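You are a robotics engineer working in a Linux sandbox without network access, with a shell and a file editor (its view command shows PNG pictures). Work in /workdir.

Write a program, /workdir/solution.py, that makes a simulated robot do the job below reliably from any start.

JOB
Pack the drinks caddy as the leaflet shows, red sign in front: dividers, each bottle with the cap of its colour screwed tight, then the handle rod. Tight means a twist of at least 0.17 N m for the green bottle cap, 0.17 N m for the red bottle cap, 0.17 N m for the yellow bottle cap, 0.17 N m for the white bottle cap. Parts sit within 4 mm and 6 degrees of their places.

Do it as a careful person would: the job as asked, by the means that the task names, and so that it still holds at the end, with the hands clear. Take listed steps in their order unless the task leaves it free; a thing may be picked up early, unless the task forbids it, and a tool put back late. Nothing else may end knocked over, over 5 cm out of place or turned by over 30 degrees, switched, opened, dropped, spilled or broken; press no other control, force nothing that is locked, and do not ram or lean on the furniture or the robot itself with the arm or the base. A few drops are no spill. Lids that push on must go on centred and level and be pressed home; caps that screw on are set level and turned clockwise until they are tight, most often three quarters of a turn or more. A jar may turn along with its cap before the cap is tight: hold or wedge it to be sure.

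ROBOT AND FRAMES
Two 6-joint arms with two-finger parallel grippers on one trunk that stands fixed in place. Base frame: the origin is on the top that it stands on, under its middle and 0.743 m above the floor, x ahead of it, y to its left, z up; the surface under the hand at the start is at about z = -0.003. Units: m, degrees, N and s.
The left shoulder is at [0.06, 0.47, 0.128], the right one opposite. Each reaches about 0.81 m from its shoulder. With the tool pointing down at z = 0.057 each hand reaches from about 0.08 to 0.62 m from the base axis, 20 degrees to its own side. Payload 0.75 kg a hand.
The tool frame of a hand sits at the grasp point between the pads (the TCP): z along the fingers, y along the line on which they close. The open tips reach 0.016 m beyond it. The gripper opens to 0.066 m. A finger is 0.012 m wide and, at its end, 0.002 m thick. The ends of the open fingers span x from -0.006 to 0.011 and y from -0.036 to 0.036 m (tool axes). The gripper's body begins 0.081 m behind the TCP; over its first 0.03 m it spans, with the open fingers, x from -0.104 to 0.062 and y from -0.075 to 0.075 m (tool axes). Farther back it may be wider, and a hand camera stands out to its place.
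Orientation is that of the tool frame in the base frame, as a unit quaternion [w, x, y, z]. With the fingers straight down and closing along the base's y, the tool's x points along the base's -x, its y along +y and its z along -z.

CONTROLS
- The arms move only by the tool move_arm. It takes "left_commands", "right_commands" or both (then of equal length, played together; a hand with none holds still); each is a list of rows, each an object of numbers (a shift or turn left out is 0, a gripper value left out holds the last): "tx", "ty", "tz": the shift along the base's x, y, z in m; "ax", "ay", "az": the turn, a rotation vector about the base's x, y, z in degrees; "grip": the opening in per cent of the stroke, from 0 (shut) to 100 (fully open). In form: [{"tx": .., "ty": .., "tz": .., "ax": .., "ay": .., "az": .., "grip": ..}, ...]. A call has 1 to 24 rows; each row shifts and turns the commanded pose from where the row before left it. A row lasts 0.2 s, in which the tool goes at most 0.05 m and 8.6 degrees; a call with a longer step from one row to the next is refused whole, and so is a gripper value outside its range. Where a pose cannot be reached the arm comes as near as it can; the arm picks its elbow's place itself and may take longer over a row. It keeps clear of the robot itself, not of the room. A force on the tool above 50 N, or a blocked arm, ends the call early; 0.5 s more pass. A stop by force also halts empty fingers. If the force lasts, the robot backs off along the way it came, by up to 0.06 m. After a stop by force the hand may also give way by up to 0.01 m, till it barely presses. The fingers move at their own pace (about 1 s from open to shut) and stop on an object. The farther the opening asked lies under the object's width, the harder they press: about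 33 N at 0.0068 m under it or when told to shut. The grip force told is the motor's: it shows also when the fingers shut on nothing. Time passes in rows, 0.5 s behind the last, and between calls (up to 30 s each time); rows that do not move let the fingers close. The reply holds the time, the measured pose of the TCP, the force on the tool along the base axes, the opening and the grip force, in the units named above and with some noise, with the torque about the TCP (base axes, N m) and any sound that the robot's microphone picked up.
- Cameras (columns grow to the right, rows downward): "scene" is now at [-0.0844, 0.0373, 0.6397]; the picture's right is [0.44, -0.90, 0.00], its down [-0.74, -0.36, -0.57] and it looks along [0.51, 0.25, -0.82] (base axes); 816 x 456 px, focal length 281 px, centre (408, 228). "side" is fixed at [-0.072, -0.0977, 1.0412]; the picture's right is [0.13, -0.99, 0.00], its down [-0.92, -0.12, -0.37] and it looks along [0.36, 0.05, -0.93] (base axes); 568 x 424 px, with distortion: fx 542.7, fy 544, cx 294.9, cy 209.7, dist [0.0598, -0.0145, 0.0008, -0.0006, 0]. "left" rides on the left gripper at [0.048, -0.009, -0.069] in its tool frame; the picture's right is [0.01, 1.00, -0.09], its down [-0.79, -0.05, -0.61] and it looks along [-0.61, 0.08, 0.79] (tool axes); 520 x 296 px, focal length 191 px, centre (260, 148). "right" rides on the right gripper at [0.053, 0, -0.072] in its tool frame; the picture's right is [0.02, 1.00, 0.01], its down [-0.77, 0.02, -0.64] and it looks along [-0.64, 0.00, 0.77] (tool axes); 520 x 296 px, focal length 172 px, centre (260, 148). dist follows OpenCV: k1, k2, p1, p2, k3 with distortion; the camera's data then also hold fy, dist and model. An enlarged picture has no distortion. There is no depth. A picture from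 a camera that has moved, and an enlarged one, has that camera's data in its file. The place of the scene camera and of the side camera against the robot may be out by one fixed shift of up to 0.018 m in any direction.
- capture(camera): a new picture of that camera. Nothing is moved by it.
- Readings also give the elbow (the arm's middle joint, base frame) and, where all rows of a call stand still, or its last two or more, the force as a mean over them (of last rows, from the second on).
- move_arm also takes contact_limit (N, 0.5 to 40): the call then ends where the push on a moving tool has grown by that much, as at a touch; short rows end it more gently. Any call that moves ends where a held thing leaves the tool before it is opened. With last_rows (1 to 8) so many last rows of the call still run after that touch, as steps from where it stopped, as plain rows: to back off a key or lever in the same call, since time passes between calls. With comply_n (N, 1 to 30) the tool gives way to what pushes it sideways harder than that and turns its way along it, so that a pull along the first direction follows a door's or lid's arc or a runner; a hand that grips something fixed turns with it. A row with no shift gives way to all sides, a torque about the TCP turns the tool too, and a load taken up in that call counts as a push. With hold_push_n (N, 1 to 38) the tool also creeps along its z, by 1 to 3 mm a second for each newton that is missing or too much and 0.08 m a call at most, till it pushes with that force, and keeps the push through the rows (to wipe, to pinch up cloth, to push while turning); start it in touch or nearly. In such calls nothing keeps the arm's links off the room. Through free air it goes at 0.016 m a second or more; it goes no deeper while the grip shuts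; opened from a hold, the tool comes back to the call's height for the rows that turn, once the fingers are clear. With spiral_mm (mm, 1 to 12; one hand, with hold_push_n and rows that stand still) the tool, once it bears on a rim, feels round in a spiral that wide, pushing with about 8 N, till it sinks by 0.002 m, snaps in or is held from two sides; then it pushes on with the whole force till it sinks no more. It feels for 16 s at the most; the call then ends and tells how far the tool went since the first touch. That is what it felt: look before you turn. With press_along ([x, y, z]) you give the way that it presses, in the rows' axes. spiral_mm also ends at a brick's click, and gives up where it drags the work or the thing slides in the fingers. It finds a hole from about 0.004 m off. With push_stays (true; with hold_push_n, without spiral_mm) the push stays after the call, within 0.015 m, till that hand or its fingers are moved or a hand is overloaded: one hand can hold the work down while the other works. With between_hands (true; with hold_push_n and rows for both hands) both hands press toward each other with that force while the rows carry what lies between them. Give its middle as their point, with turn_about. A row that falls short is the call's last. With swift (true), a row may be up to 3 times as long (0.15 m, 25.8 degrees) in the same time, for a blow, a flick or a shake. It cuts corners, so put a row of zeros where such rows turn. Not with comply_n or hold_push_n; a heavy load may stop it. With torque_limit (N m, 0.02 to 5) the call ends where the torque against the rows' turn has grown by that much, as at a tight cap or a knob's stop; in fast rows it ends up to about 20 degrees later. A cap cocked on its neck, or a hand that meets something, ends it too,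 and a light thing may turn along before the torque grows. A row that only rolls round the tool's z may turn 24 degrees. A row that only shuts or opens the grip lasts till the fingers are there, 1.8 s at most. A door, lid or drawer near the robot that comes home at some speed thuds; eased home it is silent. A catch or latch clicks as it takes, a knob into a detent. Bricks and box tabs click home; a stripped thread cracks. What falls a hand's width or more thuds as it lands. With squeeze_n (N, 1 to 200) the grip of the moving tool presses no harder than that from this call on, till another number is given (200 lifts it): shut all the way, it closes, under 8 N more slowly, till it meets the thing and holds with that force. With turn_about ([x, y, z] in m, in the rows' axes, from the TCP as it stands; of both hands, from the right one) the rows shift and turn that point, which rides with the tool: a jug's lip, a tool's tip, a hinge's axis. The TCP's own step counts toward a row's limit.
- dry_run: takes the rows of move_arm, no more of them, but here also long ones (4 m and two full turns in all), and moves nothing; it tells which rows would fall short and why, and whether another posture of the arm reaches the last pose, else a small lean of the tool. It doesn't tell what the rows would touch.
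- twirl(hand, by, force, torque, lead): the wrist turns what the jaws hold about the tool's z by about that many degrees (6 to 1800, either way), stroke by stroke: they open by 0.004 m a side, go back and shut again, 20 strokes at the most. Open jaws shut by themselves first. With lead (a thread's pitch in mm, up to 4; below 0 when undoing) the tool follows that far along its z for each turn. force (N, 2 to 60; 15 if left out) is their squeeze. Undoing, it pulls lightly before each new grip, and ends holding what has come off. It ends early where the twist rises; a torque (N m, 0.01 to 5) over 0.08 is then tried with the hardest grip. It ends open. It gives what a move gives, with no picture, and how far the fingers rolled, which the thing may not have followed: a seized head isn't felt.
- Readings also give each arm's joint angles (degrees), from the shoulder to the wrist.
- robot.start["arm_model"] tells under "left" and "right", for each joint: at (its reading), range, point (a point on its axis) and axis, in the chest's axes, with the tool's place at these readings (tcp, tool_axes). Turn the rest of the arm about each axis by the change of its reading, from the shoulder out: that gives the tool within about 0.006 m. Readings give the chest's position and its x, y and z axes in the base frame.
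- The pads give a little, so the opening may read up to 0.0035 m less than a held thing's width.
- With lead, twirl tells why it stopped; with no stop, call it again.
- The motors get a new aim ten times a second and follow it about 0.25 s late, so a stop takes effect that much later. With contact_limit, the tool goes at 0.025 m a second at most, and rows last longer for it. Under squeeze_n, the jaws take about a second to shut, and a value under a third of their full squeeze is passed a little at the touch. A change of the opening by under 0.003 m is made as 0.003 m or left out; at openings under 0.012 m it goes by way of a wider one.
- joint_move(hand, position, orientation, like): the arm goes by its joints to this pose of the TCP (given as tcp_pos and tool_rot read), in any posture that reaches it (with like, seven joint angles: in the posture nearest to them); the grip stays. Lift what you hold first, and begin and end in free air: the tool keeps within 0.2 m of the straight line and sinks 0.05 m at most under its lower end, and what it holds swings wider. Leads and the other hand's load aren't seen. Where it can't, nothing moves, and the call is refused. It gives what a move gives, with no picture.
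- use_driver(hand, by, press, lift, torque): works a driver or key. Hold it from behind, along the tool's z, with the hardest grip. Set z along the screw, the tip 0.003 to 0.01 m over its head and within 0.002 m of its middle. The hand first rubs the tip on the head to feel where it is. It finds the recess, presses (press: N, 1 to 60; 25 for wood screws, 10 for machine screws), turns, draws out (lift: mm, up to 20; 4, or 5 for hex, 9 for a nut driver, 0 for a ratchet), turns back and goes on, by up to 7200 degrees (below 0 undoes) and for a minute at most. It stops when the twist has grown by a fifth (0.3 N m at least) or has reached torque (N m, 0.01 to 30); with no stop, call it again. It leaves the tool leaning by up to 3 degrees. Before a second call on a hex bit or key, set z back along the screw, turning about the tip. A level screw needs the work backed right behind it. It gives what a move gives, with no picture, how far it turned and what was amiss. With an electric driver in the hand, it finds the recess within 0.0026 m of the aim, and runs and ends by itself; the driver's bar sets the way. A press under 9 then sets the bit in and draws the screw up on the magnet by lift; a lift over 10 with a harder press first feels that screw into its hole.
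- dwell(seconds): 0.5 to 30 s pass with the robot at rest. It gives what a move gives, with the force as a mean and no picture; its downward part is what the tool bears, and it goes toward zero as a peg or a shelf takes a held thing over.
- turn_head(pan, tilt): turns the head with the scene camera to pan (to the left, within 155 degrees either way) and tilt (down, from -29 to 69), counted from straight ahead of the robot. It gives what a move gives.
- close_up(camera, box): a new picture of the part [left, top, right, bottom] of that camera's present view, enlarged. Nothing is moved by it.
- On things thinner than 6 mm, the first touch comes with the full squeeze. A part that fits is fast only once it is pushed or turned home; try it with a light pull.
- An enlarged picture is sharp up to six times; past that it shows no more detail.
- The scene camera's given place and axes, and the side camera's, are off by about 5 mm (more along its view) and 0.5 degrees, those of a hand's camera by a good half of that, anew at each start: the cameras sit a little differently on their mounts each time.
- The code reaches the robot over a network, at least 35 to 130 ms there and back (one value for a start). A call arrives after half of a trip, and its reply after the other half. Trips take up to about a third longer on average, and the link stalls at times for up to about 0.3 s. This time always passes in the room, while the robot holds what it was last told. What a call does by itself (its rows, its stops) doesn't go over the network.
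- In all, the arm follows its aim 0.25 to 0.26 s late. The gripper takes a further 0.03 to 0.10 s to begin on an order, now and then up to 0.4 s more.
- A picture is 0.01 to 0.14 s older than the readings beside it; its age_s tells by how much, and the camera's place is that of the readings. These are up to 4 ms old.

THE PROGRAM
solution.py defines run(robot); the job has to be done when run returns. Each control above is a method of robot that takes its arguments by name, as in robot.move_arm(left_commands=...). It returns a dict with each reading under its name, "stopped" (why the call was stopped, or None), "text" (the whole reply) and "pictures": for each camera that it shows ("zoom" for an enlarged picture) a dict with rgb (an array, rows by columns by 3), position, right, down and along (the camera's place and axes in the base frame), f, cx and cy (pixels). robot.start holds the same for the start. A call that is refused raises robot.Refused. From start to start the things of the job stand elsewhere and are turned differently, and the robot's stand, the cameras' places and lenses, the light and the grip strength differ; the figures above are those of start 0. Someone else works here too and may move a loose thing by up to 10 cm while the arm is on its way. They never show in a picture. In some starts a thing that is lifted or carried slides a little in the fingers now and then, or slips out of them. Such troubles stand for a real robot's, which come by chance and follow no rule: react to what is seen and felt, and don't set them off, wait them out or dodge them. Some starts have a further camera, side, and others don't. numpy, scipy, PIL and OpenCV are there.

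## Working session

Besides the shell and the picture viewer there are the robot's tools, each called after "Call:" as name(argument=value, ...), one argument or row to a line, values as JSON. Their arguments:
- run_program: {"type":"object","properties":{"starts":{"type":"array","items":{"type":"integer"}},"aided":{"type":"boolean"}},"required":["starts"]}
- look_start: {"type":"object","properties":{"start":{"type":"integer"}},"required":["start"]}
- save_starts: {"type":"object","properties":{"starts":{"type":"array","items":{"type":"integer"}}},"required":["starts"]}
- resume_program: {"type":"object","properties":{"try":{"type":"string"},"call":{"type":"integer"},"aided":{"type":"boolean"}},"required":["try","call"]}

Start 0 reads:
time_s: 0.0
left_tcp_pos: [0.3397, 0.0927, 0.2431]
left_tool_rot: [-0.004, 0.003, 1.0, 0.006]
left_ft_force: [0.1, -0.7, 0.1]
left_moment: [0.06, 0.02, 0.03]
left_grip_width: 0.066
left_grasp_force: 0.0
left_joint angles: [53.4, 25.0, 0.0, 52.0, 0.0, 104.0, 53.0]
left_elbow: [0.168, 0.325, 0.375]
right_tcp_pos: [0.3141, -0.1597, 0.2425]
right_tool_rot: [-0.005, -0.003, 1.0, -0.006]
right_ft_force: [0.1, -0.9, -0.1]
right_moment: [-0.01, -0.02, 0.04]
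right_grip_width: 0.066
right_grasp_force: 0.0
right_joint angles: [50.7, 9.0, 0.0, 75.8, 0.0, 96.2, 50.3]
right_elbow: [0.1271, -0.388, 0.415]
chest position: [-0.0, -0.0001, 0.1279]
chest axes: [[1.0, 0.0, 0.0], [0.0, 1.0, 0.0], [0.0, 0.0, 1.0]]
head pan, tilt: [26.3, 55.1]
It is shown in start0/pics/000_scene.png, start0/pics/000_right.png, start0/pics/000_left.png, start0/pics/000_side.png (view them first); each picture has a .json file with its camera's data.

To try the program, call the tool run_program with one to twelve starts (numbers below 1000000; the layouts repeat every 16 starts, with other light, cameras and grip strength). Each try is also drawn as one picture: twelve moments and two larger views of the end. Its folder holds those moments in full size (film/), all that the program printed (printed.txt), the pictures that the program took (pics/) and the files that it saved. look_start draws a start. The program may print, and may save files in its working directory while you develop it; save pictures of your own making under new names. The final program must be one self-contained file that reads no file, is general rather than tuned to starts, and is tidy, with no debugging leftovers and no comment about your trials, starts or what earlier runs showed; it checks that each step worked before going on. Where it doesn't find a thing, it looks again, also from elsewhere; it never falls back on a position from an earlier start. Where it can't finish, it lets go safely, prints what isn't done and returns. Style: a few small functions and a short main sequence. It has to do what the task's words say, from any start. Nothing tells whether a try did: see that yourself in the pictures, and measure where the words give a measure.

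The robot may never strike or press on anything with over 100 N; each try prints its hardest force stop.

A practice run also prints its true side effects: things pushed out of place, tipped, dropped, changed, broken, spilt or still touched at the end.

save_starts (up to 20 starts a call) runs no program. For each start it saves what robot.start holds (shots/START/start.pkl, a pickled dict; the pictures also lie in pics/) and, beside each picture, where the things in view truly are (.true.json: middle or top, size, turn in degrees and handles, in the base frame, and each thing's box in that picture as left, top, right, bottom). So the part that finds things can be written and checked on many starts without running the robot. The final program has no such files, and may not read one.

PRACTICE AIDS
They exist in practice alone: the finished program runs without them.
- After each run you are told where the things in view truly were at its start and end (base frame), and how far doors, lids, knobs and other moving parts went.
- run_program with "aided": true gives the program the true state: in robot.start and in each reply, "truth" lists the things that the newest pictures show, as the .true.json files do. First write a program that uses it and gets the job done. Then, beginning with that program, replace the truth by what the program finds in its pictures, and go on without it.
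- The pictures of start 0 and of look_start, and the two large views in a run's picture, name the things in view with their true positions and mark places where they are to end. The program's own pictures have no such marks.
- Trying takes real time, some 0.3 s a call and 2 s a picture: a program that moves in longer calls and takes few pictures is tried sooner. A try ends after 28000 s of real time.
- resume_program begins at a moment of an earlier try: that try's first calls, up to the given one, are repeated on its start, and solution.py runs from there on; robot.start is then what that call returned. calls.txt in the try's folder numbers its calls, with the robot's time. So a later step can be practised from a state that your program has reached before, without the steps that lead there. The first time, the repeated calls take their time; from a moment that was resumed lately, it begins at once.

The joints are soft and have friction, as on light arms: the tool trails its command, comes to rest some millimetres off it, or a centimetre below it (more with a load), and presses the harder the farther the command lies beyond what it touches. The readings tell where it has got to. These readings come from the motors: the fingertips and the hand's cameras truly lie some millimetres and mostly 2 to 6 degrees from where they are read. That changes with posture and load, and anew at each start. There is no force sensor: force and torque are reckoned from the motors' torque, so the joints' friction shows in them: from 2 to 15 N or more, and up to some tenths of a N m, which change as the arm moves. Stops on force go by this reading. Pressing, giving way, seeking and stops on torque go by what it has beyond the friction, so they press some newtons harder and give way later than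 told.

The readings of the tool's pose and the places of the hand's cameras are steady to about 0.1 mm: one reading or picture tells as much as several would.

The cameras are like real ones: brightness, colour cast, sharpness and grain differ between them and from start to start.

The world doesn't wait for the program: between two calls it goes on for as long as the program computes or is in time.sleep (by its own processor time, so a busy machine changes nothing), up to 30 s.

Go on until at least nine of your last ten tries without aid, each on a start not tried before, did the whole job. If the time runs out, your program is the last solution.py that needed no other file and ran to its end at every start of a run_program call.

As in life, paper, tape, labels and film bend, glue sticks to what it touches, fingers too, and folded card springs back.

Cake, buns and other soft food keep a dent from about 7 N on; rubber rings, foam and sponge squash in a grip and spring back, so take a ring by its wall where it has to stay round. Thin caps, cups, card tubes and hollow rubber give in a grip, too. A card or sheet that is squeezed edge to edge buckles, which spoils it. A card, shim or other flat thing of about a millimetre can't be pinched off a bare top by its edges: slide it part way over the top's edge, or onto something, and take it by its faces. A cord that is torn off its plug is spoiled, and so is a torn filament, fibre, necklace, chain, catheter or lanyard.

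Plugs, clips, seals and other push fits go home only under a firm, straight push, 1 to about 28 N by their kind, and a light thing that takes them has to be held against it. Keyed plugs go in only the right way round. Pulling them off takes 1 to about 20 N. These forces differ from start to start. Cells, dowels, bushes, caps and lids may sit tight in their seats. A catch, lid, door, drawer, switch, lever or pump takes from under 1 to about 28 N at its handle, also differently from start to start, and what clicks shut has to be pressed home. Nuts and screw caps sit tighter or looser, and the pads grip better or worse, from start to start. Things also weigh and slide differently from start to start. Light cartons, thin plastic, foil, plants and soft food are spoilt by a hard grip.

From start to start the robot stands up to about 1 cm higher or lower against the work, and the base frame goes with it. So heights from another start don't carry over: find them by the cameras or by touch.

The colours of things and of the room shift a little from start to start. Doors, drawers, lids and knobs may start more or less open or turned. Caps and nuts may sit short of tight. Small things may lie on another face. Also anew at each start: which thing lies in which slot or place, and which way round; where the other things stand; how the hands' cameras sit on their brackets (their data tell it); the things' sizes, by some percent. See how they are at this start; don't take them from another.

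```bash
cd /workdir; ls -laR . | head -50; nproc; free -g; python3 --version; cat start0/pics/*.json
```

```text
.:
total 16
drwxr-xr-x  4 agent agent 4096 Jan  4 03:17 .
drwxr-xr-x 22 root  root  4096 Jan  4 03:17 ..
drwxr-xr-x  2 agent agent 4096 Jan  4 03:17 pics
drwxr-xr-x  3 agent agent 4096 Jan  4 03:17 start0

./pics:
total 8
drwxr-xr-x 2 agent agent 4096 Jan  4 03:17 .
drwxr-xr-x 4 agent agent 4096 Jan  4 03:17 ..

./start0:
total 12
drwxr-xr-x 3 agent agent 4096 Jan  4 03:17 .
drwxr-xr-x 4 agent agent 4096 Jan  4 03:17 ..
drwxr-xr-x 2 agent agent 4096 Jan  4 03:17 pics

./start0/pics:
total 1400
drwxr-xr-x 2 agent agent   4096 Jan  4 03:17 .
drwxr-xr-x 3 agent agent   4096 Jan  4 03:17 ..
-rw-r--r-- 1 agent agent    198 Jan  1  1970 000_left.json
-rw-r--r-- 1 agent agent 226319 Jan  1  1970 000_left.png
-rw-r--r-- 1 agent agent    200 Jan  1  1970 000_right.json
-rw-r--r-- 1 agent agent 261347 Jan  1  1970 000_right.png
-rw-r--r-- 1 agent agent    198 Jan  1  1970 000_scene.json
-rw-r--r-- 1 agent agent 553457 Jan  1  1970 000_scene.png
-rw-r--r-- 1 agent agent    278 Jan  1  1970 000_side.json
-rw-r--r-- 1 agent agent 359226 Jan  1  1970 000_side.png
2
               total        used        free      shared  buff/cache   available
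Mem:               3           0           3           0           0           3
Swap:              0           0           0
Python 3.13.15
{"position": [0.292, 0.0841, 0.3122], "right": [-0.0003, 0.9947, 0.1023], "down": [0.7966, -0.0616, 0.6013], "along": [0.6045, 0.0817, -0.7925], "f": 191.3, "cx": 260.0, "cy": 148.0, "age_s": 0.021}{"position": [0.2611, -0.1595, 0.3149], "right": [-0.0242, 0.9994, -0.0214], "down": [0.7745, 0.0324, 0.6317], "along": [0.632, -0.0012, -0.7749], "f": 172.0, "cx": 260.0, "cy": 148.0, "age_s": 0.046}{"position": [-0.0844, 0.0373, 0.6397], "right": [0.4425, -0.8968, 0.0], "down": [-0.7357, -0.3631, -0.5717], "along": [0.5127, 0.253, -0.8205], "f": 280.9, "cx": 408.0, "cy": 228.0, "age_s": 0.046}{"position": [-0.072, -0.0977, 1.0412], "right": [0.1303, -0.9915, 0.0], "down": [-0.9223, -0.1212, -0.3669], "along": [0.3638, 0.0478, -0.9302], "f": 542.7, "cx": 294.9, "cy": 209.7, "fy": 544.0, "dist": [0.0598, -0.0145, 0.0008, -0.0006, 0], "model": "radial", "age_s": 0.037}
```

View /workdir/start0/pics/000_scene.png

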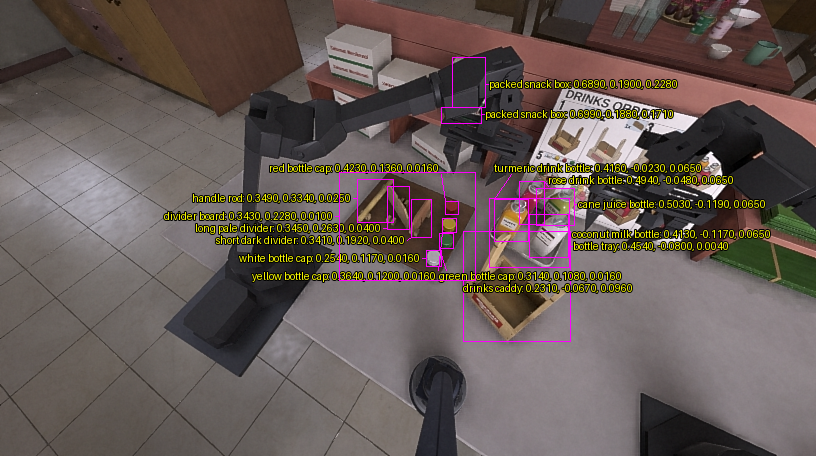

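View /workdir/start0/pics/000_right.png

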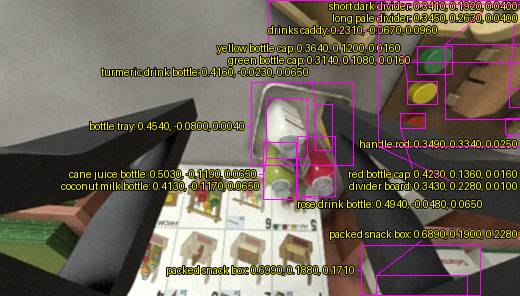

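View /workdir/start0/pics/000_left.png

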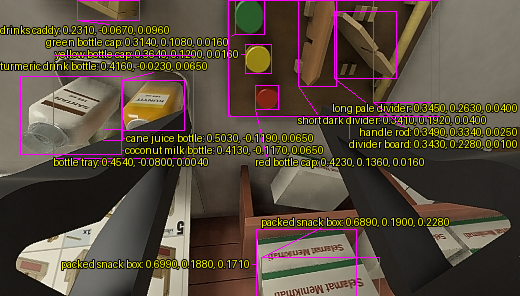

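View /workdir/start0/pics/000_side.png

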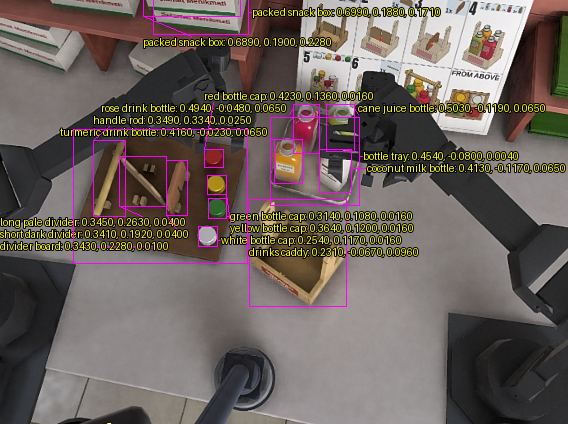

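Call:
save_starts(
  starts=[0,1,2,3,4,5,6,7,8,9,10,11,12,13,14,15],
)

```text
shots/0: start.pkl, pics/000_scene.true.json, pics/000_right.true.json, pics/000_left.true.json, pics/000_side.true.json
shots/1: start.pkl, pics/000_scene.true.json, pics/000_right.true.json, pics/000_left.true.json, pics/000_side.true.json
shots/2: start.pkl, pics/000_scene.true.json, pics/000_right.true.json, pics/000_left.true.json, pics/000_side.true.json
shots/3: start.pkl, pics/000_scene.true.json, pics/000_right.true.json, pics/000_left.true.json, pics/000_side.true.json
shots/4: start.pkl, pics/000_scene.true.json, pics/000_right.true.json, pics/000_left.true.json, pics/000_side.true.json
shots/5: start.pkl, pics/000_scene.true.json, pics/000_right.true.json, pics/000_left.true.json, pics/000_side.true.json
shots/6: start.pkl, pics/000_scene.true.json, pics/000_right.true.json, pics/000_left.true.json, pics/000_side.true.json
shots/7: start.pkl, pics/000_scene.true.json, pics/000_right.true.json, pics/000_left.true.json, pics/000_side.true.json
shots/8: start.pkl, pics/000_scene.true.json, pics/000_right.true.json, pics/000_left.true.json, pics/000_side.true.json
shots/9: start.pkl, pics/000_scene.true.json, pics/000_right.true.json, pics/000_left.true.json, pics/000_side.true.json
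shots/10: start.pkl, pics/000_scene.true.json, pics/000_right.true.json, pics/000_left.true.json, pics/000_side.true.json
shots/11: start.pkl, pics/000_scene.true.json, pics/000_right.true.json, pics/000_left.true.json, pics/000_side.true.json
shots/12: start.pkl, pics/000_scene.true.json, pics/000_right.true.json, pics/000_left.true.json, pics/000_side.true.json
shots/13: start.pkl, pics/000_scene.true.json, pics/000_right.true.json, pics/000_left.true.json, pics/000_side.true.json
shots/14: start.pkl, pics/000_scene.true.json, pics/000_right.true.json, pics/000_left.true.json, pics/000_side.true.json
shots/15: start.pkl, pics/000_scene.true.json, pics/000_right.true.json, pics/000_left.true.json, pics/000_side.true.json
```

```bash
cd /workdir; ls -R shots/0; cat shots/0/pics/000_scene.true.json; python3 -c "
import pickle
d=pickle.load(open('shots/0/start.pkl','rb'))
for k,v in d.items():
    if k=='pictures':
        for c,p in v.items(): print(c,{kk:(vv.shape if hasattr(vv,'shape') else vv) for kk,vv in p.items()})
    else: print(k,':',v)
"; pip list 2>/dev/null; which gcc g++ cc
```

```text
shots/0:
pics
start.pkl

shots/0/pics:
000_left.json
000_left.png
000_left.true.json
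000_right.json
000_right.png
000_right.true.json
000_scene.json
000_scene.png
000_scene.true.json
000_side.json
000_side.png
000_side.true.json
{"time_s": 0.0, "things": [{"name": "drinks caddy", "centre": [0.231, -0.067, 0.096], "size": [0.141, 0.117, 0.198], "yaw": -118.0, "tilt": 0, "foot_top_z": [-0.003, 0.195], "box": [463, 231, 570, 341]}, {"name": "long pale divider", "centre": [0.345, 0.263, 0.04], "size": [0.121, 0.005, 0.067], "yaw": -127.0, "tilt": 0, "foot_top_z": [0.007, 0.074], "box": [387, 186, 409, 229]}, {"name": "short dark divider", "centre": [0.341, 0.192, 0.04], "size": [0.101, 0.005, 0.067], "yaw": 177.0, "tilt": 0, "foot_top_z": [0.007, 0.074], "box": [411, 199, 431, 237]}, {"name": "cane juice bottle", "centre": [0.503, -0.119, 0.065], "size": [0.051, 0.041, 0.126], "yaw": 55.0, "tilt": 0, "foot_top_z": [0.002, 0.128], "box": [536, 188, 574, 225]}, {"name": "rose drink bottle", "centre": [0.494, -0.048, 0.065], "size": [0.051, 0.041, 0.126], "yaw": -9.0, "tilt": 0, "foot_top_z": [0.002, 0.128], "box": [519, 181, 544, 224]}, {"name": "turmeric drink bottle", "centre": [0.416, -0.023, 0.065], "size": [0.051, 0.041, 0.126], "yaw": -97.0, "tilt": 0, "foot_top_z": [0.002, 0.128], "box": [494, 199, 528, 241]}, {"name": "coconut milk bottle", "centre": [0.413, -0.117, 0.065], "size": [0.051, 0.041, 0.126], "yaw": 61.0, "tilt": 0, "foot_top_z": [0.002, 0.128], "box": [529, 214, 568, 257]}, {"name": "handle rod", "centre": [0.349, 0.334, 0.025], "size": [0.17, 0.014, 0.014], "yaw": 177.0, "tilt": 0, "foot_top_z": [0.018, 0.032], "box": [357, 179, 393, 222]}, {"name": "green bottle cap", "centre": [0.314, 0.108, 0.016], "size": [0.036, 0.036, 0.018], "yaw": 149.0, "tilt": 0, "foot_top_z": [0.007, 0.025], "box": [439, 233, 453, 248]}, {"name": "red bottle cap",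 "centre": [0.423, 0.136, 0.016], "size": [0.036, 0.036, 0.018], "yaw": 68.0, "tilt": 0, "foot_top_z": [0.007, 0.025], "box": [445, 201, 458, 214]}, {"name": "yellow bottle cap", "centre": [0.364, 0.12, 0.016], "size": [0.036, 0.036, 0.018], "yaw": -163.0, "tilt": 0, "foot_top_z": [0.007, 0.025], "box": [442, 218, 456, 232]}, {"name": "white bottle cap", "centre": [0.254, 0.117, 0.016], "size": [0.036, 0.036, 0.018], "yaw": 6.0, "tilt": 0, "foot_top_z": [0.007, 0.025], "box": [426, 250, 441, 266]}, {"name": "divider board", "centre": [0.343, 0.228, 0.01], "size": [0.254, 0.294, 0.026], "yaw": -3.0, "tilt": 0, "foot_top_z": [-0.003, 0.023], "box": [339, 172, 475, 280]}, {"name": "bottle tray", "centre": [0.454, -0.08, 0.004], "size": [0.17, 0.17, 0.014], "yaw": -99.0, "tilt": 0, "foot_top_z": [-0.003, 0.011], "box": [489, 198, 569, 267]}, {"name": "packed snack box", "centre": [0.689, 0.19, 0.228], "size": [0.167, 0.115, 0.057], "yaw": -88.0, "tilt": 0, "foot_top_z": [0.2, 0.257], "box": [452, 57, 485, 107]}, {"name": "packed snack box", "centre": [0.699, 0.188, 0.171], "size": [0.167, 0.115, 0.057], "yaw": -90.0, "tilt": 0, "foot_top_z": [0.143, 0.2], "box": [441, 107, 481, 123]}]}stopped : None
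text : time_s: 0.0
left_tcp_pos: [0.3397, 0.0927, 0.2431]
left_tool_rot: [-0.004, 0.003, 1.0, 0.006]
left_ft_force: [0.1, -0.7, 0.1]
left_moment: [0.06, 0.02, 0.03]
left_grip_width: 0.066
left_grasp_force: 0.0
left_joint angles: [53.4, 25.0, 0.0, 52.0, 0.0, 104.0, 53.0]
left_elbow: [0.168, 0.325, 0.375]
right_tcp_pos: [0.3141, -0.1597, 0.2425]
right_tool_rot: [-0.005, -0.003, 1.0, -0.006]
right_ft_force: [0.1, -0.9, -0.1]
right_moment: [-0.01, -0.02, 0.04]
right_grip_width: 0.066
right_grasp_force: 0.0
right_joint angles: [50.7, 9.0, 0.0, 75.8, 0.0, 96.2, 50.3]
right_elbow: [0.1271, -0.388, 0.415]
chest position: [-0.0, -0.0001, 0.1279]
chest axes: [[1.0, 0.0, 0.0], [0.0, 1.0, 0.0], [0.0, 0.0, 1.0]]
head pan, tilt: [26.3, 55.1]
time_s : 0.0
left_tcp_pos : [0.3397, 0.0927, 0.2431]
left_tool_rot : [-0.004, 0.003, 1.0, 0.006]
left_ft_force : [0.1, -0.7, 0.1]
left_moment : [0.06, 0.02, 0.03]
left_grip_width : 0.066
left_grasp_force : 0.0
left_joint angles : [53.4, 25.0, 0.0, 52.0, 0.0, 104.0, 53.0]
left_elbow : [0.168, 0.325, 0.375]
right_tcp_pos : [0.3141, -0.1597, 0.2425]
right_tool_rot : [-0.005, -0.003, 1.0, -0.006]
right_ft_force : [0.1, -0.9, -0.1]
right_moment : [-0.01, -0.02, 0.04]
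right_grip_width : 0.066
right_grasp_force : 0.0
right_joint angles : [50.7, 9.0, 0.0, 75.8, 0.0, 96.2, 50.3]
right_elbow : [0.1271, -0.388, 0.415]
chest position : [-0.0, -0.0001, 0.1279]
chest axes : [[1.0, 0.0, 0.0], [0.0, 1.0, 0.0], [0.0, 0.0, 1.0]]
head pan, tilt : [26.3, 55.1]
scene {'position': (3,), 'right': (3,), 'down': (3,), 'along': (3,), 'f': 280.9, 'cx': 408.0, 'cy': 228.0, 'age_s': 0.046, 'rgb': (456, 816, 3)}
right {'position': (3,), 'right': (3,), 'down': (3,), 'along': (3,), 'f': 172.0, 'cx': 260.0, 'cy': 148.0, 'age_s': 0.046, 'rgb': (296, 520, 3)}
left {'position': (3,), 'right': (3,), 'down': (3,), 'along': (3,), 'f': 191.3, 'cx': 260.0, 'cy': 148.0, 'age_s': 0.021, 'rgb': (296, 520, 3)}
side {'position': (3,), 'right': (3,), 'down': (3,), 'along': (3,), 'f': 542.7, 'cx': 294.9, 'cy': 209.7, 'fy': 544.0, 'dist': (5,), 'model': 'radial', 'age_s': 0.037, 'rgb': (424, 568, 3)}
arm_model : {'left': {'at': [53.44, 24.95, 0.0, 51.98, 0.03, 103.99, 53.0], 'range': [[-175.0, 175.0], [-104.0, 70.0], [0.0, 0.0], [2.0, 178.0], [-175.0, 175.0], [-105.0, 126.0], [-175.0, 175.0]], 'point': [[0.06, 0.47, -0.048], [0.06, 0.47, 0.0], [0.06, 0.47, 0.0], [0.1676, 0.325, 0.2469], [0.2836, 0.1685, 0.2921], [0.3416, 0.0903, 0.3147], [0.3406, 0.0916, 0.21]], 'axis': [[0.0, 0.0, -1.0], [0.8032, 0.5957, 0.0], [0.0, 0.0, 0.0], [0.8032, 0.5957, 0.0], [-0.5803, 0.7824, -0.226], [0.8033, 0.5956, -0.0005], [0.01, -0.0127, 0.9999]], 'slides': [False, False, False, False, False, False, False], 'tcp': [0.3397, 0.0928, 0.115], 'tool_axes': [[-0.9999, 0.0069, 0.0093], [0.0071, 0.9999, 0.0126], [-0.0093, 0.0127, -0.9999]]}, 'right': {'at': [50.66, 8.99, 0.0, 75.78, 0.04, 96.21, 50.33], 'range': [[-175.0, 175.0], [-104.0, 70.0], [0.0, 0.0], [2.0, 178.0], [-175.0, 175.0], [-105.0, 126.0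], [-175.0, 175.0]], 'point': [[0.06, -0.47, -0.048], [0.06, -0.47, 0.0], [0.06, -0.47, 0.0], [0.127, -0.3882, 0.287], [0.2533, -0.2342, 0.3052], [0.3164, -0.1572, 0.3144], [0.3152, -0.1585, 0.2096]], 'axis': [[0.0, 0.0, 1.0], [-0.7734, 0.634, 0.0], [0.0, 0.0, 0.0], [-0.7734, 0.634, 0.0], [0.6313, 0.7702, 0.091], [-0.7734, 0.6339, 0.0007], [-0.0115, -0.0128, -0.9999]], 'slides': [False, False, False, False, False, False, False], 'tcp': [0.3142, -0.1598, 0.1146], 'tool_axes': [[-0.9999, -0.005, 0.0107], [-0.0051, 0.9999, -0.0128], [-0.0107, -0.0128, -0.9999]]}}which: no gcc in (/usr/local/sbin:/usr/local/bin:/usr/sbin:/usr/bin:/sbin:/bin)
which: no g++ in (/usr/local/sbin:/usr/local/bin:/usr/sbin:/usr/bin:/sbin:/bin)
which: no cc in (/usr/local/sbin:/usr/local/bin:/usr/sbin:/usr/bin:/sbin:/bin)
```

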